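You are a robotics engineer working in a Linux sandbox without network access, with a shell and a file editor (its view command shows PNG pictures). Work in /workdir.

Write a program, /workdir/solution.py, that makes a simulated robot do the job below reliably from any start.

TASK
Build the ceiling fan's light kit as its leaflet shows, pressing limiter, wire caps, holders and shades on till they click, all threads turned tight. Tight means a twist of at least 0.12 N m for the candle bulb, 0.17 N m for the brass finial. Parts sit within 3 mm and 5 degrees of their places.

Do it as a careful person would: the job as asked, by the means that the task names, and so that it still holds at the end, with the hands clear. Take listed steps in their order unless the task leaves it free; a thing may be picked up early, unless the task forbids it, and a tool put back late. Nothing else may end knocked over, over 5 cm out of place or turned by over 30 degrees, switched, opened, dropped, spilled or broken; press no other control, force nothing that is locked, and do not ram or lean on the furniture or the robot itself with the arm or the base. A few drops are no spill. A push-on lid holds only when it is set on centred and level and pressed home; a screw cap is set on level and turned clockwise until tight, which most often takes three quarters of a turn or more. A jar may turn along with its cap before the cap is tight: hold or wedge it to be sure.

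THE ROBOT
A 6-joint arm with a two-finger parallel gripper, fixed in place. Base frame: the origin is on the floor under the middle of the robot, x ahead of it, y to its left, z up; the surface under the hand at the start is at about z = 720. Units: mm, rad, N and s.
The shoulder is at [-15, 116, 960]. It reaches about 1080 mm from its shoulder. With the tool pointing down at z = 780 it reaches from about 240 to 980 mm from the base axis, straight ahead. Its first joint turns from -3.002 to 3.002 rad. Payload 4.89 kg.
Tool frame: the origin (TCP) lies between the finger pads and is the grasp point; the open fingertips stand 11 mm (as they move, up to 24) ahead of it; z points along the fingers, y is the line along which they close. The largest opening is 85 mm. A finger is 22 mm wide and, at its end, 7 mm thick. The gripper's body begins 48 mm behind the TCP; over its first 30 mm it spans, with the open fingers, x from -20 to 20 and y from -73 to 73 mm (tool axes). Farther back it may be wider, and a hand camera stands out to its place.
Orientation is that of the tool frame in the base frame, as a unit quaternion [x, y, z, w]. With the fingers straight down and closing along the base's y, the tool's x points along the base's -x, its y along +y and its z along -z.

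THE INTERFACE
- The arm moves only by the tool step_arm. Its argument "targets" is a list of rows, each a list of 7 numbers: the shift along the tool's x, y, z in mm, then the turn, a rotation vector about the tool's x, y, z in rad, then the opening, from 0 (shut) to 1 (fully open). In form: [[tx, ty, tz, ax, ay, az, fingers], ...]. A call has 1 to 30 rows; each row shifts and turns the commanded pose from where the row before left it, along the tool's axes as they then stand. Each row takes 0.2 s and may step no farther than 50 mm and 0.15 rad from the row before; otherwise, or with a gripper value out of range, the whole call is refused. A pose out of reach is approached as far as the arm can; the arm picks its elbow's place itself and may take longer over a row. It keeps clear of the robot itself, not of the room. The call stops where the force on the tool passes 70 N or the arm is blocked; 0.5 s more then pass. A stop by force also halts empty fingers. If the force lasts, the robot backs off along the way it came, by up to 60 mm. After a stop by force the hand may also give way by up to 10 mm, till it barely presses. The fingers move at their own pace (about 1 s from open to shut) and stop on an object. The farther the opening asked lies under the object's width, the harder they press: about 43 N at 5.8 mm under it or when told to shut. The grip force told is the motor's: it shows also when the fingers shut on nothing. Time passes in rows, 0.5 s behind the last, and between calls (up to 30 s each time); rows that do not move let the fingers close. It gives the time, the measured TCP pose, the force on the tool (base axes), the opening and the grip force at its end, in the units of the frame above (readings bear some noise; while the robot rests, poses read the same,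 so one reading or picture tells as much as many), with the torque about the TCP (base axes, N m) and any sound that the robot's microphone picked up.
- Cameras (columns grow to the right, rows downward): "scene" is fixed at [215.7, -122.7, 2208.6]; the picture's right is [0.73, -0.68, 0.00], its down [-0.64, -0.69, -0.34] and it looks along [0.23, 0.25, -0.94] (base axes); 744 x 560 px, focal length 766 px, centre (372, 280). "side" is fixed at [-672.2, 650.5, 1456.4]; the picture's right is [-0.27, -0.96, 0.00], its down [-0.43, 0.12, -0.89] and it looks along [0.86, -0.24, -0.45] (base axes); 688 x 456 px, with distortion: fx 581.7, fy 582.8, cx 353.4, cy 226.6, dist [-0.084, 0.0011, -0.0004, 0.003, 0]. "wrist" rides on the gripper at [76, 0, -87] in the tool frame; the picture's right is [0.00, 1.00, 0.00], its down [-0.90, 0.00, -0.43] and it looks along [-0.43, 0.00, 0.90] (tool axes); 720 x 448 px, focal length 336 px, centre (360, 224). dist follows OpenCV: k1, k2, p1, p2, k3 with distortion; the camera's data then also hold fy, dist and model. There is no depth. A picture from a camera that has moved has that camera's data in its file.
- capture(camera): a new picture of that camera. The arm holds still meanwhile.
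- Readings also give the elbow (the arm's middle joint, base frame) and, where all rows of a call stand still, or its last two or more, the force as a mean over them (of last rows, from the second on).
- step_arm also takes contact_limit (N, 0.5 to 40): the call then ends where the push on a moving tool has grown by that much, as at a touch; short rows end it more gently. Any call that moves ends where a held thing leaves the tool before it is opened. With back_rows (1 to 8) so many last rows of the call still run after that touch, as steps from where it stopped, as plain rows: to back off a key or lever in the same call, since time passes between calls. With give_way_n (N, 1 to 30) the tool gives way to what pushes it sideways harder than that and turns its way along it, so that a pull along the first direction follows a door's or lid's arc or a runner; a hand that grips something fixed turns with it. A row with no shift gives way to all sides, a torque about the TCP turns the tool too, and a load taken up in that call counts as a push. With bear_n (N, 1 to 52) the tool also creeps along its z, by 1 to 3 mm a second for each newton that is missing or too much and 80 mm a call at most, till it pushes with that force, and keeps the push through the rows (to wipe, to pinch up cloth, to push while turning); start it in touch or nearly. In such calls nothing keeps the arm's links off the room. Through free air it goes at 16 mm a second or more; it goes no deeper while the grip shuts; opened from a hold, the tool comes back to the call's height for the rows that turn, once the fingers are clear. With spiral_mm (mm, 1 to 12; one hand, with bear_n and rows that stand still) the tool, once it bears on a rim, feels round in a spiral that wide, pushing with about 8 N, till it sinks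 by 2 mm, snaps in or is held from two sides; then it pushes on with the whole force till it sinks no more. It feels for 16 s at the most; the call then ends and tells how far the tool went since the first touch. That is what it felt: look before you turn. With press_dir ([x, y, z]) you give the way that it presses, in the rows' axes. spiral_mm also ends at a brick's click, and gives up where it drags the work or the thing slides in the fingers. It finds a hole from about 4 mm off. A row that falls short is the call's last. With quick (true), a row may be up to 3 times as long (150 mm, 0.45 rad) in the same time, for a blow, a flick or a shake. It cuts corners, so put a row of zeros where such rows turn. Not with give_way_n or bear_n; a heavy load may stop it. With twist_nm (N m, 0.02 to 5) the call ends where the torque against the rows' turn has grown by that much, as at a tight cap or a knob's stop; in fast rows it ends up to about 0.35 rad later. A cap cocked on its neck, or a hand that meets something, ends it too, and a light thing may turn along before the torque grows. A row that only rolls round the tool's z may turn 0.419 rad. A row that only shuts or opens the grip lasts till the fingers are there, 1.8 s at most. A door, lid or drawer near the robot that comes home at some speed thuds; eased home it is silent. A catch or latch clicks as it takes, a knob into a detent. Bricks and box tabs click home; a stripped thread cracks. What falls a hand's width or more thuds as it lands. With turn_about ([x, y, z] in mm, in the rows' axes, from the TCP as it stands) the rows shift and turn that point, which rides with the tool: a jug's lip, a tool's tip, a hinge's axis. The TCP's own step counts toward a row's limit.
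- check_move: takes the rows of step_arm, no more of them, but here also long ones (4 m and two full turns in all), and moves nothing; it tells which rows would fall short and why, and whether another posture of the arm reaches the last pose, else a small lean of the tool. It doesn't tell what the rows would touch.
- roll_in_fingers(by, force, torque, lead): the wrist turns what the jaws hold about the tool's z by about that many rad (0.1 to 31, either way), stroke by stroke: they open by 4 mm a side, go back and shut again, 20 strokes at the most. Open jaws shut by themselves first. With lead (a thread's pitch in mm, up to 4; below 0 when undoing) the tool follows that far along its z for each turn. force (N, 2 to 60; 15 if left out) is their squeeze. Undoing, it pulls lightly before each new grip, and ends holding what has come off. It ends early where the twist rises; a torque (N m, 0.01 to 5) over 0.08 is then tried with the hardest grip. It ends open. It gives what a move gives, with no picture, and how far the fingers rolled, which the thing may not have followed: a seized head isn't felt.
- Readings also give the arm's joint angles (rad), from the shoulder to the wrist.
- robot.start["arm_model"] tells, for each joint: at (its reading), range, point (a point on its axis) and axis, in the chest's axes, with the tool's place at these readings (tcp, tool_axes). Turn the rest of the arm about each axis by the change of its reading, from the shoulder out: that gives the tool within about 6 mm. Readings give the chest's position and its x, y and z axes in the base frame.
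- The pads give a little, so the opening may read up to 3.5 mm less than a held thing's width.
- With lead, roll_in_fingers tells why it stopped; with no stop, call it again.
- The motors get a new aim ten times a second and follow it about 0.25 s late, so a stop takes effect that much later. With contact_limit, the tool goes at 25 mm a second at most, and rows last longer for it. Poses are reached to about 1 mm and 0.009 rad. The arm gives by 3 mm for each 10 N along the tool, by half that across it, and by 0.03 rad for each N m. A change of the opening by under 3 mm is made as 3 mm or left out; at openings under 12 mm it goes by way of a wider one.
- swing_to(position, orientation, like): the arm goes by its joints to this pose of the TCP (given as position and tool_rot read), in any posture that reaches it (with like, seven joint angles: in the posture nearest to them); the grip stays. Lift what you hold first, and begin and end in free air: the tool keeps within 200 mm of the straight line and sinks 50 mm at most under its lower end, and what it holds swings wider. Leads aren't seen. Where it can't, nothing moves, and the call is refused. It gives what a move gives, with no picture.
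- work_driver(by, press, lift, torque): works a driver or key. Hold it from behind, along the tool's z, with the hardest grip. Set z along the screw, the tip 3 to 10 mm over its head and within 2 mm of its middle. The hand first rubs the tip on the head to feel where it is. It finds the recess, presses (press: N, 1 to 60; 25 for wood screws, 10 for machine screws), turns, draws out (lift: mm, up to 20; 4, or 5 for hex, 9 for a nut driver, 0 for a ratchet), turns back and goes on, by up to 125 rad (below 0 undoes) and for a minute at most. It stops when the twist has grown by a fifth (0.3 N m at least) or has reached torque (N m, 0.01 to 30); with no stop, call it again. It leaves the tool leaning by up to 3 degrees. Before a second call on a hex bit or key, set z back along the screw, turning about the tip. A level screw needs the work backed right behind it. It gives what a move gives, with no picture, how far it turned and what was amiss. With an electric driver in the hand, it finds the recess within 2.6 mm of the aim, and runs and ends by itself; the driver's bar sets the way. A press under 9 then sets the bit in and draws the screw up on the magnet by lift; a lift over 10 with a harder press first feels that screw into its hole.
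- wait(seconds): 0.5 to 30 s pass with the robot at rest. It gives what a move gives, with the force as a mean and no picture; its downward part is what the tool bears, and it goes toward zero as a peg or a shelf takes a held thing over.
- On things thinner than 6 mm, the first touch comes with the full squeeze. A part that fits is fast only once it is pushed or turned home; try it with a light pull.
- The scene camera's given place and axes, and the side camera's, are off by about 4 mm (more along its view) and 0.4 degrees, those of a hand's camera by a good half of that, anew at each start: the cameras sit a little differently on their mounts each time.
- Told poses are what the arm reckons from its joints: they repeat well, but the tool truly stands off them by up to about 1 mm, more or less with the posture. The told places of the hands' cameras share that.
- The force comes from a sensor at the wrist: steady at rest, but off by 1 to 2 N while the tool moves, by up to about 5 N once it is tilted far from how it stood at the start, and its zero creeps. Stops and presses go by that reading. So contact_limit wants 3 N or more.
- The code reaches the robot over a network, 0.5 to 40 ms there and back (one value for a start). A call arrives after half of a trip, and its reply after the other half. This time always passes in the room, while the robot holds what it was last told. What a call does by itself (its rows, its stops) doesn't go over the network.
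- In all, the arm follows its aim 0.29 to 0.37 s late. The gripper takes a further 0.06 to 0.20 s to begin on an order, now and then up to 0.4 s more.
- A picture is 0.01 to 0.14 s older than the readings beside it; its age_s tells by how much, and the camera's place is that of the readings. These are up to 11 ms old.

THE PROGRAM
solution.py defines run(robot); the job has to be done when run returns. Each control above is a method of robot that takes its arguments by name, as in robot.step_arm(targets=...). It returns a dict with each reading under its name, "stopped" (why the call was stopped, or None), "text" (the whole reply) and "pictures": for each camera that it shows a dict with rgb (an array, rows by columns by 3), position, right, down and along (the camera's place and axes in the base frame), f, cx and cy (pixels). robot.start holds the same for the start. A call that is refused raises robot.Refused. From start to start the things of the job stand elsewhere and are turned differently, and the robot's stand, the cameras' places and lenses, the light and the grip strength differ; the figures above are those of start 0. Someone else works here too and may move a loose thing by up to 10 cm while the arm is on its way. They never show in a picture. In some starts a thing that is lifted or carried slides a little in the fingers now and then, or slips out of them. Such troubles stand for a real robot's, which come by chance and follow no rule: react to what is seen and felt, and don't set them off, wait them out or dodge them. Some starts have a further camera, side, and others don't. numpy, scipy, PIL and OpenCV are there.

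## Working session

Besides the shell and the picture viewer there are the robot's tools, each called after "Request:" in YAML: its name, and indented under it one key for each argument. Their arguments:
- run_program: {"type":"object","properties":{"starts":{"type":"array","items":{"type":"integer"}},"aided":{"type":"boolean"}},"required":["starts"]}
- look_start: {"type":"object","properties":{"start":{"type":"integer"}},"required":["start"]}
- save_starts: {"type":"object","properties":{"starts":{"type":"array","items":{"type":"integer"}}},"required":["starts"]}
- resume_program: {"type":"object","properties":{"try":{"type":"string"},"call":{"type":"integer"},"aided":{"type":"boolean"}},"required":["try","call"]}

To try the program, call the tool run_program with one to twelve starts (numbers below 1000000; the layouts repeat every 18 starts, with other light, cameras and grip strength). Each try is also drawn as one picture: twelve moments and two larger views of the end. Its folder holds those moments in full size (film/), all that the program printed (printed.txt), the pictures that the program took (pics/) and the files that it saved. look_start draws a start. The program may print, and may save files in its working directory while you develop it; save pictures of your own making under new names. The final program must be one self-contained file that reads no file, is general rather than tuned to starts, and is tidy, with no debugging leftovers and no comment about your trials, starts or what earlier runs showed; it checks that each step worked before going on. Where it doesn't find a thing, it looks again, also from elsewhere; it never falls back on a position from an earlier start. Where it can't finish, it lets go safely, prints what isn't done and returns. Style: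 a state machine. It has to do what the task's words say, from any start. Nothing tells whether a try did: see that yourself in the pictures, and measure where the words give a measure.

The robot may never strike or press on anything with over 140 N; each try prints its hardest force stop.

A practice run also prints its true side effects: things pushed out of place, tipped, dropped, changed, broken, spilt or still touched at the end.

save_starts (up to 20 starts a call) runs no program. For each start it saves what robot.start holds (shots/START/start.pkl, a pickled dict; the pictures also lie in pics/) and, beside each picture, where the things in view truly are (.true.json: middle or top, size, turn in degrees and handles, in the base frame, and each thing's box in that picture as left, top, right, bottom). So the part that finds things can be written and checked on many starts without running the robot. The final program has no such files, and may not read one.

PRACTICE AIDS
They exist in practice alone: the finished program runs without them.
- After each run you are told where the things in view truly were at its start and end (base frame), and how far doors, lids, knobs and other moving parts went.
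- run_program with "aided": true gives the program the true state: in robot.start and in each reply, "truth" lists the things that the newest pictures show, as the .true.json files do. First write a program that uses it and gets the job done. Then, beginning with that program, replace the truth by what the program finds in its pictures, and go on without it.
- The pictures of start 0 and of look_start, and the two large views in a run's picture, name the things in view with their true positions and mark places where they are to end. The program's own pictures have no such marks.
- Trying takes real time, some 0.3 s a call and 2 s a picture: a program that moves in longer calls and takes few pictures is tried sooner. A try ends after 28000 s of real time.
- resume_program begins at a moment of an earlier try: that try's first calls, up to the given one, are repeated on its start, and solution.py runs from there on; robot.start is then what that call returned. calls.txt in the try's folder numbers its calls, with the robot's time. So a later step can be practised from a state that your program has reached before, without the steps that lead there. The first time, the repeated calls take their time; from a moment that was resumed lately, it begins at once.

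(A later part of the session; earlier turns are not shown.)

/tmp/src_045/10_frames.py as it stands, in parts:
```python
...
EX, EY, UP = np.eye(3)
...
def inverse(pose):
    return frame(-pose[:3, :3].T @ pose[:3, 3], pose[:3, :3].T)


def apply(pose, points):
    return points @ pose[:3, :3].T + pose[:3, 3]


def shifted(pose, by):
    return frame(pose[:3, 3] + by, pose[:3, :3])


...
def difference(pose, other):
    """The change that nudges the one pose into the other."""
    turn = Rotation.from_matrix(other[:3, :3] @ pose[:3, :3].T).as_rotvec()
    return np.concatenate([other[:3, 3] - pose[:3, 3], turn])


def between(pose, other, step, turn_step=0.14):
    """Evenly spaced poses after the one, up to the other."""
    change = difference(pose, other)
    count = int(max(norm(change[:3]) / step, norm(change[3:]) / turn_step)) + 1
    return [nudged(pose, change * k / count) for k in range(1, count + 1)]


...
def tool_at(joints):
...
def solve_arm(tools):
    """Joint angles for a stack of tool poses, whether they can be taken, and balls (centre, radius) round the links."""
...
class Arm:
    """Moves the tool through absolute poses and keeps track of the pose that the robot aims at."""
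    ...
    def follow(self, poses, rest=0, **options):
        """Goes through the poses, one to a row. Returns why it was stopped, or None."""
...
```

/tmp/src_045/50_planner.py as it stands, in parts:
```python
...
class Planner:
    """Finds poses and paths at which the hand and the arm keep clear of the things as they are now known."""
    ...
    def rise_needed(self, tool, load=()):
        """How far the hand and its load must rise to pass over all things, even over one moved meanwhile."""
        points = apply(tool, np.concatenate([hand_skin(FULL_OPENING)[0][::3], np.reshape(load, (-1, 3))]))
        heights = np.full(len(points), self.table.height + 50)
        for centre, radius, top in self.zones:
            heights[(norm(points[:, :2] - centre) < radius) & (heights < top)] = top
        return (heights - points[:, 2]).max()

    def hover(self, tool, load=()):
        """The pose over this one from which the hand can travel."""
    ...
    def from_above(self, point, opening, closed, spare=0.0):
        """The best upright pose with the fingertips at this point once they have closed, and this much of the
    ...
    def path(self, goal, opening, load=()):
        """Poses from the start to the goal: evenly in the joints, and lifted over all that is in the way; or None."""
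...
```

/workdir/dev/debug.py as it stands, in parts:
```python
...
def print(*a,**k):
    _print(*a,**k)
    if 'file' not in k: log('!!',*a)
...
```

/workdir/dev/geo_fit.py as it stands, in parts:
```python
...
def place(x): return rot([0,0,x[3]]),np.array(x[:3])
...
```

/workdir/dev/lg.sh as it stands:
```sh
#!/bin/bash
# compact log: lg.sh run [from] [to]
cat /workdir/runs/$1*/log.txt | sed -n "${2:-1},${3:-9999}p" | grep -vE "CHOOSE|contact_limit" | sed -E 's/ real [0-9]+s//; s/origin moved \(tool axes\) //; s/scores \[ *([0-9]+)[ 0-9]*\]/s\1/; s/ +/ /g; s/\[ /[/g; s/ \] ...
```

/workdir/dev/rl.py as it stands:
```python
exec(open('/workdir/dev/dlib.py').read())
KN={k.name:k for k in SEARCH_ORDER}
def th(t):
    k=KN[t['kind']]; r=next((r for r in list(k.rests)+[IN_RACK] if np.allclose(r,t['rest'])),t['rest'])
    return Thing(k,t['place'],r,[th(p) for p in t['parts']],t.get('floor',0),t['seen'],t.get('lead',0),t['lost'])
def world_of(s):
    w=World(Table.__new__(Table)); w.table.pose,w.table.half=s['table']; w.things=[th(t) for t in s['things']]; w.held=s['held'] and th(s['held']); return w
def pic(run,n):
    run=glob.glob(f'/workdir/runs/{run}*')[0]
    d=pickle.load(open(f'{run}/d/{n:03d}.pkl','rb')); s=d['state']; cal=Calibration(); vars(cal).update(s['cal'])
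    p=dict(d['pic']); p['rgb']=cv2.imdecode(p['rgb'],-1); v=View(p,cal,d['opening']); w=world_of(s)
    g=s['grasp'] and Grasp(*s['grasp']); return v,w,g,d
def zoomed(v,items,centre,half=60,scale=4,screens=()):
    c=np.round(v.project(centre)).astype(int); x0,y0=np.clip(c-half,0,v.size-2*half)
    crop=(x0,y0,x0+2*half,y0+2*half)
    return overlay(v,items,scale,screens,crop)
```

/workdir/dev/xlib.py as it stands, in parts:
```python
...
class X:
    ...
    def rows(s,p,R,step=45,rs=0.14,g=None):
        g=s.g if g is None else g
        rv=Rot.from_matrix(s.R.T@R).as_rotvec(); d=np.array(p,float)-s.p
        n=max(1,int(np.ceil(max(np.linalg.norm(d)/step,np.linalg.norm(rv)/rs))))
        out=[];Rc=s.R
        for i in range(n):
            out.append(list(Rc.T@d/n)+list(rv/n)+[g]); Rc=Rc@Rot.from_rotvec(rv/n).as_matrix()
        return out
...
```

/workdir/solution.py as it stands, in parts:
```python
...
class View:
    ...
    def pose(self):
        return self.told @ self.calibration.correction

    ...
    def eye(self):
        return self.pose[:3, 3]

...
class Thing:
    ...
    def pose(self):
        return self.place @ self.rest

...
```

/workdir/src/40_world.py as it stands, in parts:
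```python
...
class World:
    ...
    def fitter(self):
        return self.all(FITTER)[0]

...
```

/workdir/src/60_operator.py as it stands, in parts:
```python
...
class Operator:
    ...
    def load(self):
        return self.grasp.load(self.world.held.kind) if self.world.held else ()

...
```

Request:
run_program:
  starts: [27,28,29,30,31,32,33,35]

```text
start 27: the program ran to its end; ended at 1936 s after 720 calls; force stops 0; side effects: none; picture: runs/046_start27/film.png
truly, at the start (base frame, mm): fan light fitter middle [629.0, 276.0, 791.0], turned -45.0 degrees; hub cover middle [901.0, 103.0, 747.0], turned -47.0 degrees; shade holder middle [658.0, 92.0, 730.0], turned -45.0 degrees; candle bulb middle [1083.0, -41.0, 738.0], turned -99.0 degrees; glass shade middle [443.0, 621.0, 768.0], turned 37.0 degrees; shade holder middle [737.0, -18.0, 730.0], turned 136.0 degrees; candle bulb middle [944.0, -4.0, 738.0], turned 45.0 degrees; glass shade middle [534.0, 472.0, 768.0], turned -152.0 degrees; shade holder middle [822.0, -104.0, 730.0], turned 169.0 degrees; candle bulb middle [577.0, 124.0, 738.0], turned -19.0 degrees; glass shade middle [415.0, 369.0, 768.0], turned -48.0 degrees; shade holder middle [947.0, -166.0, 730.0], turned 153.0 degrees; candle bulb middle [812.0, 244.0, 738.0], turned 75.0 degrees; glass shade middle [299.0, 515.0, 768.0], turned -61.0 degrees; wire cap middle [706.0, 391.0, 727.0], turned -74.0 degrees; wire cap middle [684.0, 444.0, 727.0], turned 29.0 degrees
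truly, at the end (base frame, mm): fan light fitter middle [629.0, 276.0, 791.0], turned -45.0 degrees; hub cover middle [629.0, 276.0, 821.0], turned -30.0 degrees; shade holder middle [741.0, 276.0, 796.0], turned -142.0 degrees; candle bulb middle [517.0, 276.0, 848.0], turned 120.0 degrees; glass shade middle [629.0, 164.0, 838.0], turned -61.0 degrees; shade holder middle [630.0, 388.0, 796.0], turned -159.0 degrees; candle bulb middle [629.0, 164.0, 848.0], turned -43.0 degrees; glass shade middle [741.0, 276.0, 838.0], turned -58.0 degrees; shade holder middle [629.0, 164.0, 796.0], turned 31.0 degrees; candle bulb middle [741.0, 276.0, 848.0], turned -15.0 degrees; glass shade middle [630.0, 388.0, 838.0], turned -64.0 degrees; shade holder middle [517.0, 276.0, 796.0], turned 119.0 degrees; candle bulb middle [630.0, 388.0, 848.0], turned 123.0 degrees; glass shade middle [517.0, 276.0, 838.0], turned 172.0 degrees; wire cap middle [629.0, 303.0, 807.0], turned 83.0 degrees; wattage limiter middle [647.0, 258.0, 805.0], turned 135.0 degrees
The light kit is built.

start 28: the program ran to its end; ended at 1069 s after 419 calls; force stops 7, the hardest at 568 N; side effects: lk fitter is still touched; lk holder2 is still touched; picture: runs/046_start28/film.png
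truly, at the start (base frame, mm): fan light fitter middle [603.0, 123.0, 791.0], turned -131.0 degrees; hub cover middle [938.0, 25.0, 747.0], turned -48.0 degrees; shade holder middle [646.0, -52.0, 730.0], turned -131.0 degrees; candle bulb middle [922.0, -169.0, 738.0], turned -91.0 degrees; glass shade middle [242.0, 492.0, 768.0], turned -133.0 degrees; shade holder middle [704.0, -121.0, 730.0], turned -38.0 degrees; candle bulb middle [819.0, 175.0, 738.0], turned -171.0 degrees; glass shade middle [576.0, 391.0, 768.0], turned -142.0 degrees; shade holder middle [1000.0, -280.0, 730.0], turned -54.0 degrees; candle bulb middle [852.0, -279.0, 738.0], turned 44.0 degrees; glass shade middle [439.0, 221.0, 768.0], turned -50.0 degrees; shade holder middle [782.0, 72.0, 730.0], turned -90.0 degrees; candle bulb middle [776.0, -202.0, 738.0], turned -90.0 degrees; glass shade middle [318.0, 359.0, 768.0], turned -21.0 degrees; wire cap middle [334.0, 198.0, 727.0], turned -4.0 degrees; wire cap middle [665.0, 303.0, 727.0], turned 86.0 degrees
truly, at the end (base frame, mm): fan light fitter middle [680.0, 186.0, 791.0], turned 118.0 degrees; hub cover middle [680.0, 185.0, 821.0], turned -156.0 degrees; shade holder middle [648.0, 78.0, 796.0], turned 86.0 degrees; candle bulb middle [788.0, 153.0, 855.0], turned 18.0 degrees; glass shade middle [242.0, 492.0, 768.0], turned -133.0 degrees; shade holder middle [573.0, 218.0, 796.0], turned 41.0 degrees; candle bulb middle [819.0, 175.0, 738.0], turned -171.0 degrees; glass shade middle [533.0, 411.0, 758.0], turned -127.0 degrees; shade holder middle [712.0, 292.0, 799.0], turned -149.0 degrees; candle bulb middle [852.0, -279.0, 738.0], turned 44.0 degrees; glass shade middle [439.0, 221.0, 768.0], turned -50.0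 degrees; shade holder middle [788.0, 153.0, 796.0], turned 167.0 degrees; candle bulb middle [648.0, 79.0, 848.0], turned -56.0 degrees; glass shade middle [318.0, 359.0, 768.0], turned -21.0 degrees; wire cap middle [707.0, 177.0, 807.0], turned -44.0 degrees; wire cap middle [673.0, 159.0, 807.0], turned -143.0 degrees
bulb: the arm did not get where it was sent
bulb: the arm did not get where it was sent
bulb: the arm did not get where it was sent
bulb: the arm did not get where it was sent
bulb: no free path was found
bulb: no free path was found
bulb: no free path was found
dev stop

start 29: the program ran to its end; ended at 1787 s after 687 calls; force stops 0; side effects: none; picture: runs/046_start29/film.png
truly, at the start (base frame, mm): fan light fitter middle [559.0, 205.0, 791.0], turned -45.0 degrees; hub cover middle [826.0, 48.0, 747.0], turned -45.0 degrees; shade holder middle [493.0, 23.0, 730.0], turned -54.0 degrees; candle bulb middle [872.0, -97.0, 736.0], turned -7.0 degrees; glass shade middle [279.0, 651.0, 768.0], turned -114.0 degrees; shade holder middle [616.0, 6.0, 730.0], turned -50.0 degrees; candle bulb middle [659.0, 100.0, 736.0], turned 171.0 degrees; glass shade middle [505.0, 494.0, 768.0], turned -73.0 degrees; shade holder middle [649.0, -101.0, 730.0], turned 54.0 degrees; candle bulb middle [972.0, 80.0, 738.0], turned 90.0 degrees; glass shade middle [409.0, 333.0, 768.0], turned -46.0 degrees; shade holder middle [881.0, -191.0, 730.0], turned -64.0 degrees; candle bulb middle [770.0, 211.0, 738.0], turned -138.0 degrees; glass shade middle [245.0, 442.0, 768.0], turned 62.0 degrees; wire cap middle [668.0, 353.0, 727.0], turned -84.0 degrees; wire cap middle [731.0, 268.0, 727.0], turned 97.0 degrees
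truly, at the end (base frame, mm): fan light fitter middle [561.0, 204.0, 791.0], turned -46.0 degrees; hub cover middle [561.0, 204.0, 821.0], turned -28.0 degrees; shade holder middle [673.0, 201.0, 796.0], turned 96.0 degrees; candle bulb middle [673.0, 201.0, 848.0], turned 19.0 degrees; glass shade middle [449.0, 207.0, 838.0], turned 107.0 degrees; shade holder middle [564.0, 316.0, 796.0], turned 145.0 degrees; candle bulb middle [564.0, 316.0, 848.0], turned 149.0 degrees; glass shade middle [564.0, 316.0, 838.0], turned -88.0 degrees; shade holder middle [558.0, 92.0, 796.0], turned -127.0 degrees; candle bulb middle [449.0, 207.0, 848.0], turned 135.0 degrees; glass shade middle [673.0, 201.0, 838.0], turned 24.0 degrees; shade holder middle [449.0, 207.0, 796.0], turned -102.0 degrees; candle bulb middle [558.0, 92.0, 848.0], turned -136.0 degrees; glass shade middle [558.0, 92.0, 838.0], turned -45.0 degrees; wire cap middle [533.0, 205.0, 807.0], turned 172.0 degrees; wire cap middle [561.0, 231.0, 807.0], turned 79.0 degrees
The light kit is built.

start 30: the program ran to its end; ended at 1997 s after 793 calls; force stops 0; side effects: none; picture: runs/046_start30/film.png
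truly, at the start (base frame, mm): fan light fitter middle [594.0, 311.0, 791.0], turned -45.0 degrees; hub cover middle [909.0, 350.0, 747.0], turned -153.0 degrees; shade holder middle [630.0, 111.0, 730.0], turned -46.0 degrees; candle bulb middle [907.0, -79.0, 738.0], turned 95.0 degrees; glass shade middle [470.0, 744.0, 768.0], turned 131.0 degrees; shade holder middle [697.0, 25.0, 730.0], turned 48.0 degrees; candle bulb middle [698.0, 400.0, 738.0], turned -50.0 degrees; glass shade middle [487.0, 536.0, 768.0], turned -125.0 degrees; shade holder middle [794.0, -38.0, 730.0], turned -124.0 degrees; candle bulb middle [844.0, 258.0, 738.0], turned -32.0 degrees; glass shade middle [390.0, 366.0, 768.0], turned 156.0 degrees; shade holder middle [1055.0, 56.0, 730.0], turned -165.0 degrees; candle bulb middle [983.0, 198.0, 738.0], turned 139.0 degrees; glass shade middle [260.0, 675.0, 768.0], turned -53.0 degrees; wire cap middle [441.0, 458.0, 727.0], turned -41.0 degrees; wire cap middle [573.0, 138.0, 727.0], turned 118.0 degrees
truly, at the end (base frame, mm): fan light fitter middle [592.0, 312.0, 791.0], turned -50.0 degrees; hub cover middle [592.0, 311.0, 821.0], turned -161.0 degrees; shade holder middle [704.0, 302.0, 796.0], turned 130.0 degrees; candle bulb middle [602.0, 423.0, 848.0], turned 123.0 degrees; glass shade middle [583.0, 200.0, 838.0], turned 54.0 degrees; shade holder middle [602.0, 423.0, 796.0], turned 98.0 degrees; candle bulb middle [583.0, 200.0, 848.0], turned -65.0 degrees; glass shade middle [602.0, 423.0, 838.0], turned -140.0 degrees; shade holder middle [583.0, 200.0, 796.0], turned -130.0 degrees; candle bulb middle [481.0, 321.0, 848.0], turned 129.0 degrees; glass shade middle [704.0, 302.0, 838.0], turned -113.0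 degrees; shade holder middle [481.0, 321.0, 796.0], turned 147.0 degrees; candle bulb middle [704.0, 302.0, 848.0], turned -51.0 degrees; glass shade middle [481.0, 321.0, 838.0], turned 147.0 degrees; wire cap middle [565.0, 315.0, 807.0], turned 140.0 degrees; wire cap middle [594.0, 339.0, 807.0], turned 106.0 degrees
The light kit is built.

start 31: the program ran to its end; ended at 2083 s after 769 calls; force stops 0; side effects: none; picture: runs/046_start31/film.png
truly, at the start (base frame, mm): fan light fitter middle [670.0, 200.0, 791.0], turned 124.0 degrees; hub cover middle [925.0, 14.0, 747.0], turned -44.0 degrees; shade holder middle [699.0, -36.0, 730.0], turned -55.0 degrees; candle bulb middle [886.0, 102.0, 736.0], turned 47.0 degrees; glass shade middle [486.0, 527.0, 768.0], turned -129.0 degrees; shade holder middle [744.0, -113.0, 730.0], turned -120.0 degrees; candle bulb middle [769.0, 14.0, 771.0], turned -88.0 degrees; glass shade middle [568.0, 409.0, 768.0], turned -33.0 degrees; shade holder middle [820.0, -170.0, 730.0], turned -175.0 degrees; candle bulb middle [1095.0, 78.0, 738.0], turned 113.0 degrees; glass shade middle [427.0, 237.0, 768.0], turned -48.0 degrees; shade holder middle [940.0, -239.0, 730.0], turned -77.0 degrees; candle bulb middle [972.0, 112.0, 738.0], turned -93.0 degrees; glass shade middle [305.0, 481.0, 768.0], turned -169.0 degrees; wire cap middle [828.0, 242.0, 727.0], turned -138.0 degrees; wire cap middle [446.0, 368.0, 727.0], turned -111.0 degrees
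truly, at the end (base frame, mm): fan light fitter middle [666.0, 199.0, 791.0], turned 124.0 degrees; hub cover middle [666.0, 198.0, 821.0], turned -38.0 degrees; shade holder middle [776.0, 177.0, 796.0], turned 111.0 degrees; candle bulb middle [688.0, 309.0, 848.0], turned 138.0 degrees; glass shade middle [486.0, 527.0, 768.0], turned -129.0 degrees; shade holder middle [688.0, 309.0, 796.0], turned -70.0 degrees; candle bulb middle [769.0, 14.0, 771.0], turned -88.0 degrees; glass shade middle [557.0, 367.0, 768.0], turned 33.0 degrees; shade holder middle [644.0, 89.0, 796.0], turned 167.0 degrees; candle bulb middle [1095.0, 78.0, 738.0], turned 113.0 degrees; glass shade middle [427.0, 237.0, 768.0], turned -48.0 degrees; shade holder middle [556.0, 221.0, 796.0], turned -151.0 degrees; candle bulb middle [776.0, 177.0, 848.0], turned -63.0 degrees; glass shade middle [305.0, 481.0, 768.0], turned -169.0 degrees; wire cap middle [693.0, 193.0, 807.0], turned -43.0 degrees; wire cap middle [661.0, 172.0, 807.0], turned -75.0 degrees
Not done: bulb, bulb, shade, shade, shade, shade

start 32: the program ran to its end; ended at 1934 s after 728 calls; force stops 0; side effects: none; picture: runs/046_start32/film.png
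truly, at the start (base frame, mm): fan light fitter middle [703.0, 190.0, 791.0], turned 67.0 degrees; hub cover middle [897.0, -23.0, 747.0], turned -45.0 degrees; shade holder middle [558.0, 68.0, 730.0], turned -127.0 degrees; candle bulb middle [1021.0, 34.0, 738.0], turned 73.0 degrees; glass shade middle [401.0, 573.0, 768.0], turned -97.0 degrees; shade holder middle [1026.0, -102.0, 730.0], turned -80.0 degrees; candle bulb middle [792.0, -144.0, 738.0], turned 143.0 degrees; glass shade middle [522.0, 327.0, 768.0], turned 40.0 degrees; shade holder middle [945.0, -219.0, 730.0], turned -136.0 degrees; candle bulb middle [673.0, -93.0, 738.0], turned -111.0 degrees; glass shade middle [395.0, 230.0, 768.0], turned -35.0 degrees; shade holder middle [786.0, -203.0, 730.0], turned 144.0 degrees; candle bulb middle [879.0, -271.0, 738.0], turned -22.0 degrees; glass shade middle [248.0, 364.0, 768.0], turned 116.0 degrees; wire cap middle [626.0, 35.0, 727.0], turned -44.0 degrees; wire cap middle [585.0, -16.0, 727.0], turned -101.0 degrees
truly, at the end (base frame, mm): fan light fitter middle [700.0, 187.0, 791.0], turned 64.0 degrees; hub cover middle [700.0, 187.0, 821.0], turned -31.0 degrees; shade holder middle [806.0, 224.0, 796.0], turned 77.0 degrees; candle bulb middle [663.0, 293.0, 848.0], turned 139.0 degrees; glass shade middle [594.0, 150.0, 838.0], turned -81.0 degrees; shade holder middle [594.0, 150.0, 796.0], turned -56.0 degrees; candle bulb middle [736.0, 81.0, 848.0], turned -83.0 degrees; glass shade middle [806.0, 224.0, 838.0], turned -54.0 degrees; shade holder middle [663.0, 293.0, 796.0], turned 91.0 degrees; candle bulb middle [806.0, 224.0, 848.0], turned 100.0 degrees; glass shade middle [736.0, 81.0, 838.0], turned -16.0 degrees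; shade holder middle [736.0, 81.0, 796.0], turned 6.0 degrees; candle bulb middle [594.0, 150.0, 848.0], turned -161.0 degrees; glass shade middle [663.0, 293.0, 838.0], turned -73.0 degrees; wire cap middle [674.0, 177.0, 807.0], turned -144.0 degrees; wattage limiter middle [711.0, 209.0, 805.0], turned -116.0 degrees
shade: the way to the seat is not as planned
The light kit is built.

start 33: the program ran to its end; ended at 1756 s after 650 calls; force stops 0; side effects: none; picture: runs/046_start33/film.png
truly, at the start (base frame, mm): fan light fitter middle [660.0, 220.0, 791.0], turned -47.0 degrees; hub cover middle [1030.0, -2.0, 747.0], turned -29.0 degrees; shade holder middle [529.0, 123.0, 730.0], turned 147.0 degrees; candle bulb middle [837.0, 153.0, 738.0], turned -14.0 degrees; glass shade middle [559.0, 512.0, 768.0], turned 139.0 degrees; shade holder middle [750.0, -60.0, 730.0], turned -45.0 degrees; candle bulb middle [996.0, -122.0, 738.0], turned 131.0 degrees; glass shade middle [462.0, 426.0, 768.0], turned -47.0 degrees; shade holder middle [854.0, -221.0, 730.0], turned 134.0 degrees; candle bulb middle [894.0, -118.0, 738.0], turned -158.0 degrees; glass shade middle [405.0, 251.0, 768.0], turned -178.0 degrees; shade holder middle [941.0, -182.0, 730.0], turned -148.0 degrees; candle bulb middle [975.0, 172.0, 738.0], turned -148.0 degrees; glass shade middle [255.0, 388.0, 768.0], turned 93.0 degrees; wire cap middle [638.0, 1.0, 727.0], turned -14.0 degrees; wire cap middle [806.0, 324.0, 727.0], turned 78.0 degrees
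truly, at the end (base frame, mm): fan light fitter middle [662.0, 220.0, 791.0], turned -48.0 degrees; hub cover middle [662.0, 220.0, 821.0], turned -23.0 degrees; shade holder middle [774.0, 214.0, 796.0], turned 55.0 degrees; candle bulb middle [656.0, 108.0, 848.0], turned -47.0 degrees; glass shade middle [656.0, 108.0, 838.0], turned 58.0 degrees; shade holder middle [668.0, 332.0, 796.0], turned 13.0 degrees; candle bulb middle [668.0, 332.0, 848.0], turned 154.0 degrees; glass shade middle [668.0, 332.0, 838.0], turned -51.0 degrees; shade holder middle [656.0, 108.0, 796.0], turned -14.0 degrees; candle bulb middle [550.0, 226.0, 848.0], turned 165.0 degrees; glass shade middle [774.0, 214.0, 838.0], turned -38.0 degrees; shade holder middle [550.0, 226.0, 796.0], turned 162.0 degrees; candle bulb middle [774.0, 214.0, 848.0], turned 96.0 degrees; glass shade middle [550.0, 226.0, 838.0], turned -23.0 degrees; wire cap middle [663.0, 248.0, 807.0], turned 73.0 degrees; wire cap middle [634.0, 222.0, 807.0], turned 139.0 degrees
The light kit is built.

start 35: the program ran to its end; ended at 1175 s after 454 calls; force stops 5, the hardest at 576 N; side effects: none; picture: runs/046_start35/film.png
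truly, at the start (base frame, mm): fan light fitter middle [665.0, 241.0, 791.0], turned -45.0 degrees; hub cover middle [1021.0, 161.0, 747.0], turned 158.0 degrees; shade holder middle [689.0, 57.0, 730.0], turned 52.0 degrees; candle bulb middle [858.0, 122.0, 738.0], turned 55.0 degrees; glass shade middle [536.0, 571.0, 768.0], turned 22.0 degrees; shade holder middle [752.0, -20.0, 730.0], turned -24.0 degrees; candle bulb middle [949.0, 64.0, 738.0], turned 135.0 degrees; glass shade middle [653.0, 475.0, 768.0], turned 36.0 degrees; shade holder middle [874.0, 251.0, 730.0], turned 67.0 degrees; candle bulb middle [1015.0, -86.0, 738.0], turned -153.0 degrees; glass shade middle [465.0, 325.0, 768.0], turned -55.0 degrees; shade holder middle [1114.0, -25.0, 730.0], turned -34.0 degrees; candle bulb middle [860.0, -114.0, 738.0], turned -138.0 degrees; glass shade middle [303.0, 577.0, 768.0], turned 68.0 degrees; wire cap middle [553.0, 403.0, 727.0], turned -37.0 degrees; wire cap middle [745.0, 356.0, 727.0], turned 165.0 degrees
truly, at the end (base frame, mm): fan light fitter middle [618.0, 131.0, 791.0], turned -172.0 degrees; hub cover middle [619.0, 131.0, 821.0], turned 37.0 degrees; shade holder middle [551.0, 41.0, 796.0], turned -95.0 degrees; candle bulb middle [551.0, 41.0, 848.0], turned -178.0 degrees; glass shade middle [536.0, 571.0, 768.0], turned 22.0 degrees; shade holder middle [528.0, 198.0, 796.0], turned 54.0 degrees; candle bulb middle [708.0, 64.0, 855.0], turned 26.0 degrees; glass shade middle [913.0, 336.0, 757.0], turned -14.0 degrees; shade holder middle [708.0, 64.0, 796.0], turned -19.0 degrees; candle bulb middle [959.0, 357.0, 737.0], turned 7.0 degrees; glass shade middle [465.0, 325.0, 768.0], turned -55.0 degrees; shade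 holder middle [685.0, 220.0, 797.0], turned -17.0 degrees; candle bulb middle [860.0, -114.0, 738.0], turned -138.0 degrees; glass shade middle [303.0, 577.0, 768.0], turned 68.0 degrees; wire cap middle [635.0, 152.0, 807.0], turned 57.0 degrees; wire cap middle [640.0, 115.0, 807.0], turned -2.0 degrees
bulb: the arm did not get where it was sent
bulb: the arm did not get where it was sent
bulb: the arm did not get where it was sent
bulb: the arm did not get where it was sent
bulb: no free path was found
bulb: no free path was found
bulb: no free path was found
dev stop
```

```bash
cd /workdir; for s in 28 35; do echo == $s; W=420 dev/lg.sh 046_start$s | grep -m1 -B22 -A6 "did not get where" ; done
```

```text
== 28
c376 p85 {'bear_n': 15} [712.5, 129.7, 866.6] F [-3.5, -0.3, 14.6] o 34.3 
c384 p85 twists [0.02, 0.03, 0.03, 0.14, 0.14, 0.16, 0.17, 0.18, 0.22, 0.2, 0.01] True
c386 p85 CHECK bulb
c388 p86 saw fitter [0.1 0.2 0.6 0.2 0.1 -0.2] score 0.52 n877 
c388 p86 part off home [0.2 -0.4 0.7] tilt 0.2 4 0.8 100 
c388 p86 plan bulb [921. -170.5 737.6] seat w 34 lean 26
c388 p86 FETCH bulb
c390 p87 saw bulb [1.1 1.5 0.8 -0.1 0. 0.1] score 0.75 n142 
c393 p88 saw bulb [-0.1 0.2 -0.1 0. 0 0] score 0.75 n152 
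c395 p88 feel short 0.7 F [-0.1, 0.4, 2.0]
c397 p88 CARRY bulb
c399 p88 in hand: [-0.3 0.4 -0.1 -0.1 -0.2 0.6] still 0.42 slid 0.45 148 
c399 p89 saw fitter [0. 0. 0. 0. 0. 0.] score 0.52 n877 
c401 p89 INSERT bulb
c402 p89 in hand: [-0.1 -0.2 0. 0.1 0. -0.1] still 0.42 slid 0.47 147 
c402 p90 saw fitter [0.4 -0.7 -1.1 0.2 -0.2 0.3] score 0.47 n974 
c404 p90 in hand: [0 0.1 0. -0.1 0 0.1] still 0.44 slid 0.46 147 
c404 p91 saw fitter [0.1 -0.1 -0.1 0 0 0] score 0.47 n990 
c407 p91 feel short 6.5 F [4.7, 0.4, 1.7]
c409 p91 SCREW bulb
c410 p91 {} [653.6, 264.6, 880.7] F [327.9, 123.4, 74.7] o 78.5 out of reach, approached as far as the arm can: row 1 (row 1: the arm would meet the robot's body; short by 31.0 mm and 0.0 rad) | stops so far: 1, the hardest at 560 N | stopped in row 2: the force on the tool passed its limit at 560 N (the readings are from 
c410 p91 residual [-58.7 -30.6 51.3 52.8 54.7 14.4] goal [594.9 234. 932.] [0.18, 0.3, 1.78, 2.08, 1.57, 0.97] time: 1058.6 | position: [653.6, 264.6, 880.7] | tool_rot: [0.406, 0.677, -0.225, 0.572] | force: [327.9, 123.4, 74.7] | wrist_torque: [-0.69, 13.37, -22.71] | opening: 78.5 | grip_force: 0.1 | joint angles: [0.571, 0.848, 0.0, 1.733, 2.902, 2.88, 1.403] | elbow: [324.1, 178.1, 1241.1] | out of reach, approa
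c410 p91 !! bulb: the arm did not get where it was sent
c410 p91 RECOVER bulb
c411 p91 {} [728.5, 233.8, 924.9] F [263.9, 59.5, -140.2] o 74.2 stops so far: 2, the hardest at 560 N | stopped in row 2: the force on the tool passed its limit at 432 N (the readings are from after the stop); the commanded pose is now the measured one
c412 p91 {} [756.5, 240.3, 898.9] F [128.2, 31.4, -24.0] o 66.0 the forearm leant on something, up to 26 N | stops so far: 3, the hardest at 568 N | stopped in row 3: the force on the tool passed its limit at 568 N (the readings are from after the stop); the commanded pose is now the measured one
c412 p91 residual [-108.4 -27. 96.8 -2. 7.3 2.5] goal [648.1 213.3 995.7] [0.52, 0.59, 1.74, 2.26, 2.98, 1.96] time: 1061.2 | position: [756.5, 240.3, 898.9] | tool_rot: [0.525, 0.54, -0.206, 0.625] | force: [128.2, 31.4, -24.0] | wrist_torque: [-0.96, -3.09, -9.09] | opening: 66.0 | grip_force: 0.1 | joint angles: [0.473, 0.962, 0.0, 1.393, 2.414, 3.005, 1.965] | elbow: [367.1, 164.9, 1203.0] | joints allow a turn a
c412 p91 !! bulb: the arm did not get where it was sent
c412 p91 RECOVER bulb
== 35
c409 p92 roll_in_fingers {'by': 12.566370614359172, 'force': 15, 'torque': 0.08, 'lead': 2.5} [776.3, 234.2, 865.2] F [0.5, -0.5, -0.1] o 48.1 fingers rolled: 5.672 | strokes: 4 | stopped: the twist at the wrist rose to the torque asked for
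c412 p92 {'bear_n': 15} [776.4, 234.2, 865.3] F [-2.4, -0.5, 13.9] o 33.6 
c419 p92 twists [0.0, -0.01, -0.01, 0.12, 0.14, 0.16, 0.17, 0.19, 0.2, 0.19] True
c421 p92 CHECK bulb
c423 p93 saw fitter [1. 0.4 -0.4 0.3 -0.3 -0.1] score 0.50 n945 
c423 p93 part off home [-0.2 0.1 -0.5] tilt 0.5 4 0.85 95 
c423 p93 plan bulb [949.6 64.3 738.1] seat w 34 lean 26
c423 p93 FETCH bulb
c426 p94 saw bulb [-0.4 -0.1 0.6 0. 0. 0.8] score 0.78 n85 
c429 p95 saw bulb [0.1 0 0.3 0.1 0.1 0.1] score 0.82 n149 
c431 p95 feel short 0.6 F [0.2, 0.2, -0.1]
c433 p95 CARRY bulb
c436 p95 in hand: [0.1 0.2 0 -0.1 0. 0.1] still 0.48 slid 0.48 126 
c436 p96 saw fitter [0. 0. 0. 0. 0. 0.] score 0.50 n945 
c438 p96 INSERT bulb
c439 p96 in hand: [-0.1 -0.1 0 0.1 0 -0.1] still 0.52 slid 0.53 126 
c439 p97 saw fitter [0.5 -0.4 -0.1 -0.1 0. -0.1] score 0.51 n1133 
c439 p97 other bulb LOST [791.8 376.3 738.2] [791.8 376.3 738.2] score 0.31 n59
c442 p97 feel short 6.3 F [-0.6, 1.8, 1.1]
c444 p97 SCREW bulb
c446 p97 {} [665.1, 368.2, 971.4] F [15.9, -3.0, -19.2] o 83.6 stops so far: 1, the hardest at 273 N | stopped in row 1: the force on the tool passed its limit at 273 N (the readings are from after the stop); the commanded pose is now the measured one
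c446 p97 residual [7.2 -15.6 -38.2 35.5 53.3 6.4] goal [672.3 352.6 933.2] [0.33, 0.57, 1.38, 1.94, 1.57, 0.86] time: 1167.3 | position: [665.1, 368.2, 971.4] | tool_rot: [0.27, 0.804, -0.17, 0.502] | force: [15.9, -3.0, -19.2] | wrist_torque: [0.39, -1.4, 0.29] | opening: 83.6 | grip_force: 0.0 | joint angles: [0.656, 0.686, 0.0, 1.611, 2.789, 2.623, 1.014] | elbow: [269.0, 170.0, 1289.0] | joints allow a turn about
c446 p97 !! bulb: the arm did not get where it was sent
c446 p97 RECOVER bulb
c446 p97 SCREW bulb
c447 p97 {} [818.2, 336.9, 866.8] F [167.9, -89.2, -32.5] o 70.9 stops so far: 2, the hardest at 576 N | stopped in row 1: the force on the tool passed its limit at 576 N (the readings are from after the stop); the commanded pose is now the measured one
c447 p97 residual [-145.9 15.7 66.4 50.4 67.6 37.1] goal [672.3 352.6 933.2] [0.33, 0.57, 1.38, 1.94, 1.57, 0.86] time: 1168.8 | position: [818.2, 336.9, 866.8] | tool_rot: [0.46, 0.595, -0.244, 0.612] | force: [167.9, -89.2, -32.5] | wrist_torque: [-1.45, -2.7, 0.25] | opening: 70.9 | grip_force: 0.0 | joint angles: [0.546, 1.18, 0.0, 0.962, 2.065, 3.009, 1.93] | elbow: [392.1, 210.0, 1121.9] | joints allow a turn a
c447 p97 !! bulb: the arm did not get where it was sent
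c447 p97 RECOVER bulb
```

```bash
cd /workdir; sed -n 76,220p src/10_frames.py
```

```text
def nudged(pose, change):
    """The pose after a shift and a turn about its own origin, both along the outer axes."""
    return frame(pose[:3, 3] + change[:3], spin(change[3:]) @ pose[:3, :3])


def difference(pose, other):
    """The change that nudges the one pose into the other."""
    turn = Rotation.from_matrix(other[:3, :3] @ pose[:3, :3].T).as_rotvec()
    return np.concatenate([other[:3, 3] - pose[:3, 3], turn])


def between(pose, other, step, turn_step=0.14):
    """Evenly spaced poses after the one, up to the other."""
    change = difference(pose, other)
    count = int(max(norm(change[:3]) / step, norm(change[3:]) / turn_step)) + 1
    return [nudged(pose, change * k / count) for k in range(1, count + 1)]


def all_round(count):
    return np.arange(count) * 2 * np.pi / count


def angle_between(a, b):
    return np.arccos(np.clip(unit(a) @ unit(b), -1, 1))


# ------------------------------------------------------------------------------------------ kinematics

SHOULDER = np.array([60.0, 0.0, 960.0])
UPPER_ARM, FOREARM, SIDE_STEP, WRIST, HAND = 425.0, 392.0, 134.0, 100.0, 242.1
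NEAREST = 280.0
JOINT_LOW = np.array([-2.9, -0.25, 0.16, -1.08, 0.35, -2.98])
JOINT_HIGH = np.array([2.9, 1.9, 2.8, 4.69, 2.79, 2.98])


def arm_plane(swing):
    """The outward and the sideward direction of the arm at this angle of its first joint."""
    zero = np.zeros_like(swing)
    return np.stack([np.cos(swing), np.sin(swing), zero], -1), np.stack([-np.sin(swing), np.cos(swing), zero], -1)


def pitched(out, angle):
    return np.sin(angle)[..., None] * out + np.cos(angle)[..., None] * UP


def tool_at(joints):
    swing, lift, elbow, pitch, yaw, roll = joints
    out, side = arm_plane(swing)
    link = lift + elbow - pitch + np.pi / 2
    z = pitched(out, link + np.pi / 2) * np.sin(yaw) + side * np.cos(yaw)
    back = -pitched(out, link)
    end = SHOULDER + UPPER_ARM * pitched(out, lift) + FOREARM * pitched(out, lift + elbow) + SIDE_STEP * side
    return frame(end - WRIST * back + HAND * z, axes(z, back * np.cos(roll) + np.cross(z, back) * np.sin(roll)))


def solve_arm(tools):
    """Joint angles for a stack of tool poses, whether they can be taken, and balls (centre, radius) round the links."""
    tools = np.asarray(tools)
    x, z = tools[:, :3, 0], tools[:, :3, 2]
    centre = tools[:, :3, 3] - HAND * z - SHOULDER
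    radius = norm(centre[:, :2])
    swing = np.arctan2(centre[:, 1], centre[:, 0]) - np.arcsin(SIDE_STEP / np.maximum(radius, SIDE_STEP))
    out, side = arm_plane(swing)
    link = np.arctan2((z * out).sum(1), z[:, 2]) % (2 * np.pi) - np.pi / 2
    along = pitched(out, link)
    end = centre - WRIST * along
    far, high = (end * out).sum(1), end[:, 2]
    cosine = (far ** 2 + high ** 2 - UPPER_ARM ** 2 - FOREARM ** 2) / (2 * UPPER_ARM * FOREARM)
    elbow = np.arccos(np.clip(cosine, -1, 1))
    lift = np.arctan2(far, high) - np.arctan2(FOREARM * np.sin(elbow), UPPER_ARM + FOREARM * np.cos(elbow))
    roll = np.arctan2((x * np.cross(z, -along)).sum(1), -(x * along).sum(1))
    yaw = np.arccos(np.clip((z * side).sum(1), -1, 1))
    joints = np.stack([swing, lift, elbow, lift + elbow + np.pi / 2 - link, yaw, roll], -1)
    possible = (radius > NEAREST) & ((joints > JOINT_LOW) & (joints < JOINT_HIGH)).all(1)
    knee, first = UPPER_ARM * pitched(out, lift), end - SIDE_STEP * side
    balls = [knee + (first - knee) * share for share in (0.0, 0.2, 0.4, 0.55, 0.7, 0.85)]
    balls += [knee + 138 * side] + [first + side * k for k in (-20, 25, 75)]
    balls += [end + along * k for k in (-25, 10, 50)] + [centre + z * k for k in (-25, 10, 50, 85)]
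    radii = np.array([65, 52, 48, 46, 46, 46, 65] + [48] * 9 + [44], float)
    return joints, possible, np.stack(balls, 1) + SHOULDER, radii


def outward(pose):
    return unit((pose[:3, 3] - SHOULDER) * (1, 1, 0))


FULL_OPENING = 85.0


def tip_ahead(opening):
    """How far the fingertips stand ahead of the TCP; they swing forward as they close."""
    return np.sqrt(57.3 ** 2 - (opening / 2 - 5.7) ** 2) - 32.9


# ------------------------------------------------------------------------------------------ arm driver

def tool_pose(reading):
    return frame(reading["position"], Rotation.from_quat(reading["tool_rot"]).as_matrix())


class Arm:
    """Moves the tool through absolute poses and keeps track of the pose that the robot aims at."""

    def __init__(self, robot):
        self.robot = robot
        self.reading = robot.start
        self.pose = self.aim = tool_pose(robot.start)
        self.width = min(robot.start["opening"], FULL_OPENING)
        self.clicks = 0

    @property
    def opening(self):
        return self.reading["opening"]

    def take(self, reading, yielded):
        self.reading, self.pose = reading, tool_pose(reading)
        heard = reading["text"].partition("heard")[2].partition("\n")[0]
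        self.clicks += heard.count("snap") + heard.count("click") - heard.count("pop")
        error = difference(self.aim, self.pose)
        error[:3] *= 1.0 if yielded or norm(error[:3]) > 1.6 else 0.25
        error[3:] *= 1.0 if norm(error[3:]) > 0.016 else 0.1
        self.aim = nudged(self.aim, error)

    def follow(self, poses, rest=0, **options):
        """Goes through the poses, one to a row. Returns why it was stopped, or None."""
        poses = list(poses)
        poses += [poses[-1] if poses else self.aim] * rest
        for first in range(0, len(poses), 30):
            rows = []
            for pose in poses[first:first + 30]:
                change = difference(np.eye(4), inverse(self.aim) @ pose)
                rows.append([float(value) for value in change] + [self.width / FULL_OPENING])
                self.aim = pose
            reading = self.robot.step_arm(targets=rows, **options)
            self.take(reading, bool(reading["stopped"]) or "bear_n" in options)
            if reading["stopped"]:
                return reading["stopped"]
        return None

    def go(self, pose, step=40.0, **options):
        return self.follow(between(self.aim, pose, step), **options)

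    def grip(self, width):
        self.width = float(np.clip(width, 0, FULL_OPENING))
        self.follow([self.aim])
```

```bash
cd /workdir; grep -E "^ *(40[5-9]|41[0-2])\b" runs/046_start28/calls.txt | cut -c1-260; cat > dev/t42.py <<'E'
exec(open('/workdir/dev/rl.py').read())
for run,call,n in (('046_start28',409,91),('046_start35',444,97)):
    s=pickle.load(open(f'/workdir/runs/{run}/state_{call}.pkl','rb')); w=world_of(s); aim=s['aim']
    v,w0,g,d=pic(run,n); print(run,'over seat',d['tool'][:3,3],solve_arm([d['tool']])[0][0])
    print('aim',aim[:3,3],solve_arm([aim])[:2], 'z',aim[:3,2])
    part=w.fitter.parts[-1]; P=Planner(w,aim,part)
    planned=P.from_above(apply(w.fitter.place,part.place[:3,3]+UP*35.7),48.5,34.5,2.0)
    P=Planner(w,aim); goal=P.hover(planned); path=P.path(goal,85)
    print('rise needed',P.rise_needed(aim),'part',part.place[:3,3],'fitter',w.fitter.place[:3,3])
    for p in path[:6]: print('  ',p[:3,3],solve_arm([p])[0][0])
E
python3 dev/t42.py
```

```text
405 1048.6 s step_arm
406 1051.6 s step_arm
407 1052.9 s step_arm
408 1054.2 s step_arm
409 1055.5 s step_arm
410 1058.6 s step_arm
411 1060.1 s step_arm
412 1061.2 s step_arm
046_start28 over seat [584.2 243.4 878.8] [0.58 0.73 2.03 3.33 2.69 0.94]
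aim [567.6 257.8 869.4] (array([[0.62, 0.73, 2.04, 3.28, 2.71, 1.02]]), array([ True])) z [ 0.69 -0.62 -0.37]
rise needed 103.57880964130834 part [-79.2 -79.2  90.3] fitter [601.35 122.75 719.19]
   [567.6  257.8  902.76] [0.62 0.65 2.05 3.2  2.71 1.02]
   [567.6  257.8  936.12] [0.62 0.57 2.05 3.13 2.71 1.02]
   [567.6  257.8  969.49] [0.62 0.5  2.04 3.04 2.71 1.02]
   [580.66 257.28 965.55] [0.59 0.48 2.01 2.97 2.64 1.01]
   [592.02 256.18 962.19] [0.57 0.46 1.99 2.89 2.57 1.01]
   [601.67 254.62 959.54] [0.54 0.44 1.96 2.82 2.49 1.01]
046_start35 over seat [660.  360.2 880.4] [0.65 0.88 1.67 3.24 2.65 0.83]
aim [633.9 378.  956.9] (array([[0.7 , 0.72, 1.7 , 3.03, 2.68, 0.91]]), array([ True])) z [ 0.77 -0.52 -0.36]
rise needed 17.785363362631415 part [-79.2  79.2  90.3] fitter [664.72 241.02 720.82]
   [633.9  378.   975.12] [0.7  0.68 1.7  2.99 2.68 0.91]
   [647.97 378.56 967.08] [0.68 0.68 1.67 2.92 2.61 0.9 ]
   [660.16 378.36 959.26] [0.65 0.67 1.65 2.85 2.53 0.9 ]
   [670.46 377.49 951.85] [0.63 0.66 1.63 2.78 2.46 0.9 ]
   [678.86 376.07 945.24] [0.6  0.65 1.61 2.7  2.39 0.89]
   [685.41 374.19 943.06] [0.58 0.63 1.58 2.62 2.31 0.89]
```

View /workdir/runs/046_start28/film.png

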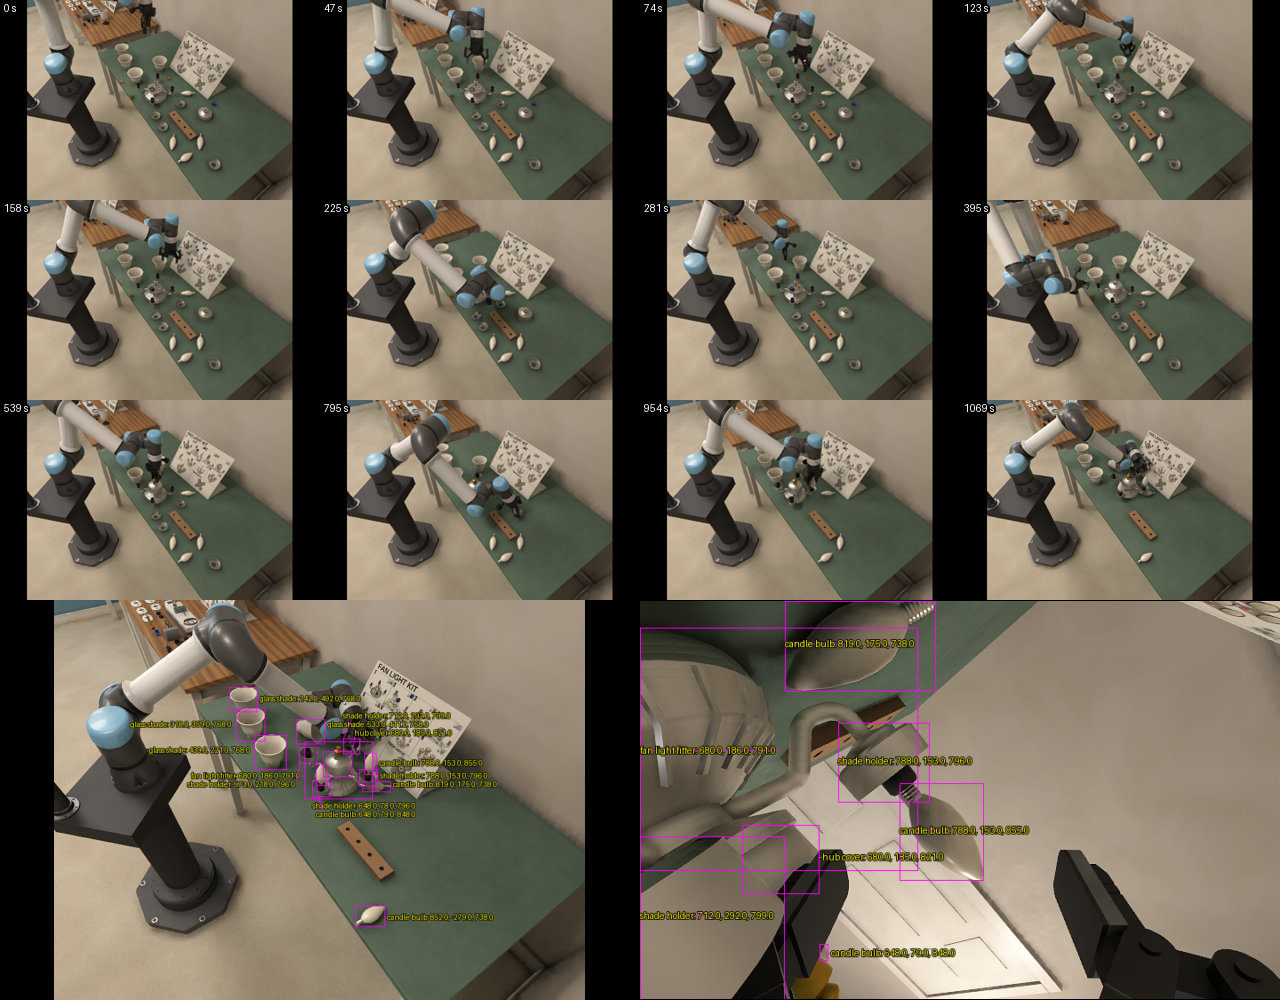

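```bash
cd /workdir; cat > dev/e47.py <<'E'
import pickle
def run(robot):
    arm=Arm(robot); out=[]
    base=np.array([0.3,0.05,1.5,1.55,1.57,0.0])
    arm.follow(between(arm.aim,shifted(arm.aim,UP*150),30),rest=1)
    j0=solve_arm([arm.aim])[0][0]
    arm.follow([tool_at(j0+(base-j0)*k/25) for k in range(1,26)],rest=3)
    print(arm.reading['joint angles'],arm.pose[:3,3]); shown=0
    for end in (3.05,0.1):
      for pitch in np.arange(-1.0,4.7,0.5):
        for roll in np.arange(-2.75,2.8,0.5):
            a=base.copy(); a[3]=pitch; a[5]=roll
            js=[base+(a-base)*k/6 for k in range(1,7)]
            for y in np.linspace(1.57+0.2*np.sign(end-1.57),end,24): b=a.copy(); b[4]=y; js.append(b)
            prev=arm.aim; rows=[]
            for j in js:
                p=tool_at(j); rows.append([float(v) for v in difference(np.eye(4),inverse(prev)@p)]+[1.0]); prev=p
            try: r=robot.check_move(targets=rows)
            except robot.Refused as e: r={'text':'REFUSED '+str(e)}
            out.append((np.array(js),{k:v for k,v in r.items() if k!='pictures'}))
    pickle.dump(out,open('probe.pkl','wb'))
E
cat src/10_frames.py dev/e47.py > solution.py
```

```text
(no output)
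```

Request:
run_program:
  starts: [0]
  aided: true

```text
start 0: the program ran to its end; ended at 12 s after 290 calls; force stops 0; side effects: none; picture: runs/047_start0/film.png
truly, at the start (base frame, mm): fan light fitter middle [511.0, 313.0, 791.0], turned -49.0 degrees; hub cover middle [853.0, 213.0, 747.0], turned 170.0 degrees; shade holder middle [558.0, 105.0, 730.0], turned -49.0 degrees; candle bulb middle [645.0, 464.0, 738.0], turned 163.0 degrees; glass shade middle [304.0, 694.0, 768.0], turned -138.0 degrees; shade holder middle [609.0, -7.0, 730.0], turned -41.0 degrees; candle bulb middle [649.0, 213.0, 738.0], turned 171.0 degrees; glass shade middle [414.0, 591.0, 768.0], turned 175.0 degrees; shade holder middle [858.0, -130.0, 730.0], turned -92.0 degrees; candle bulb middle [759.0, 275.0, 738.0], turned 9.0 degrees; glass shade middle [330.0, 449.0, 768.0], turned -42.0 degrees; shade holder middle [888.0, 43.0, 730.0], turned 15.0 degrees; candle bulb middle [684.0, 15.0, 738.0], turned 127.0 degrees; glass shade middle [216.0, 565.0, 768.0], turned 152.0 degrees; wire cap middle [409.0, 211.0, 727.0], turned 26.0 degrees; wire cap middle [441.0, 189.0, 727.0], turned 64.0 degrees
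truly, at the end (base frame, mm): fan light fitter middle [511.0, 313.0, 791.0], turned -49.0 degrees; hub cover middle [853.0, 213.0, 747.0], turned 170.0 degrees; shade holder middle [558.0, 105.0, 730.0], turned -49.0 degrees; candle bulb middle [645.0, 464.0, 738.0], turned 163.0 degrees; glass shade middle [304.0, 694.0, 768.0], turned -138.0 degrees; shade holder middle [609.0, -7.0, 730.0], turned -41.0 degrees; candle bulb middle [649.0, 213.0, 738.0], turned 171.0 degrees; glass shade middle [414.0, 591.0, 768.0], turned 175.0 degrees; shade holder middle [858.0, -130.0, 730.0], turned -92.0 degrees; candle bulb middle [759.0, 275.0, 738.0], turned 9.0 degrees; glass shade middle [330.0, 449.0, 768.0], turned -42.0 degrees; shade holder middle [888.0, 43.0, 730.0], turned 15.0 degrees; candle bulb middle [684.0, 15.0, 738.0], turned 127.0 degrees; glass shade middle [216.0, 565.0, 768.0], turned 152.0 degrees; wire cap middle [409.0, 211.0, 727.0], turned 26.0 degrees; wire cap middle [441.0, 189.0, 727.0], turned 64.0 degrees
[0.3, 0.052, 0.0, 1.496, 1.545, 1.569, 0.003] [ 510.5  280.1 1150.5]
```

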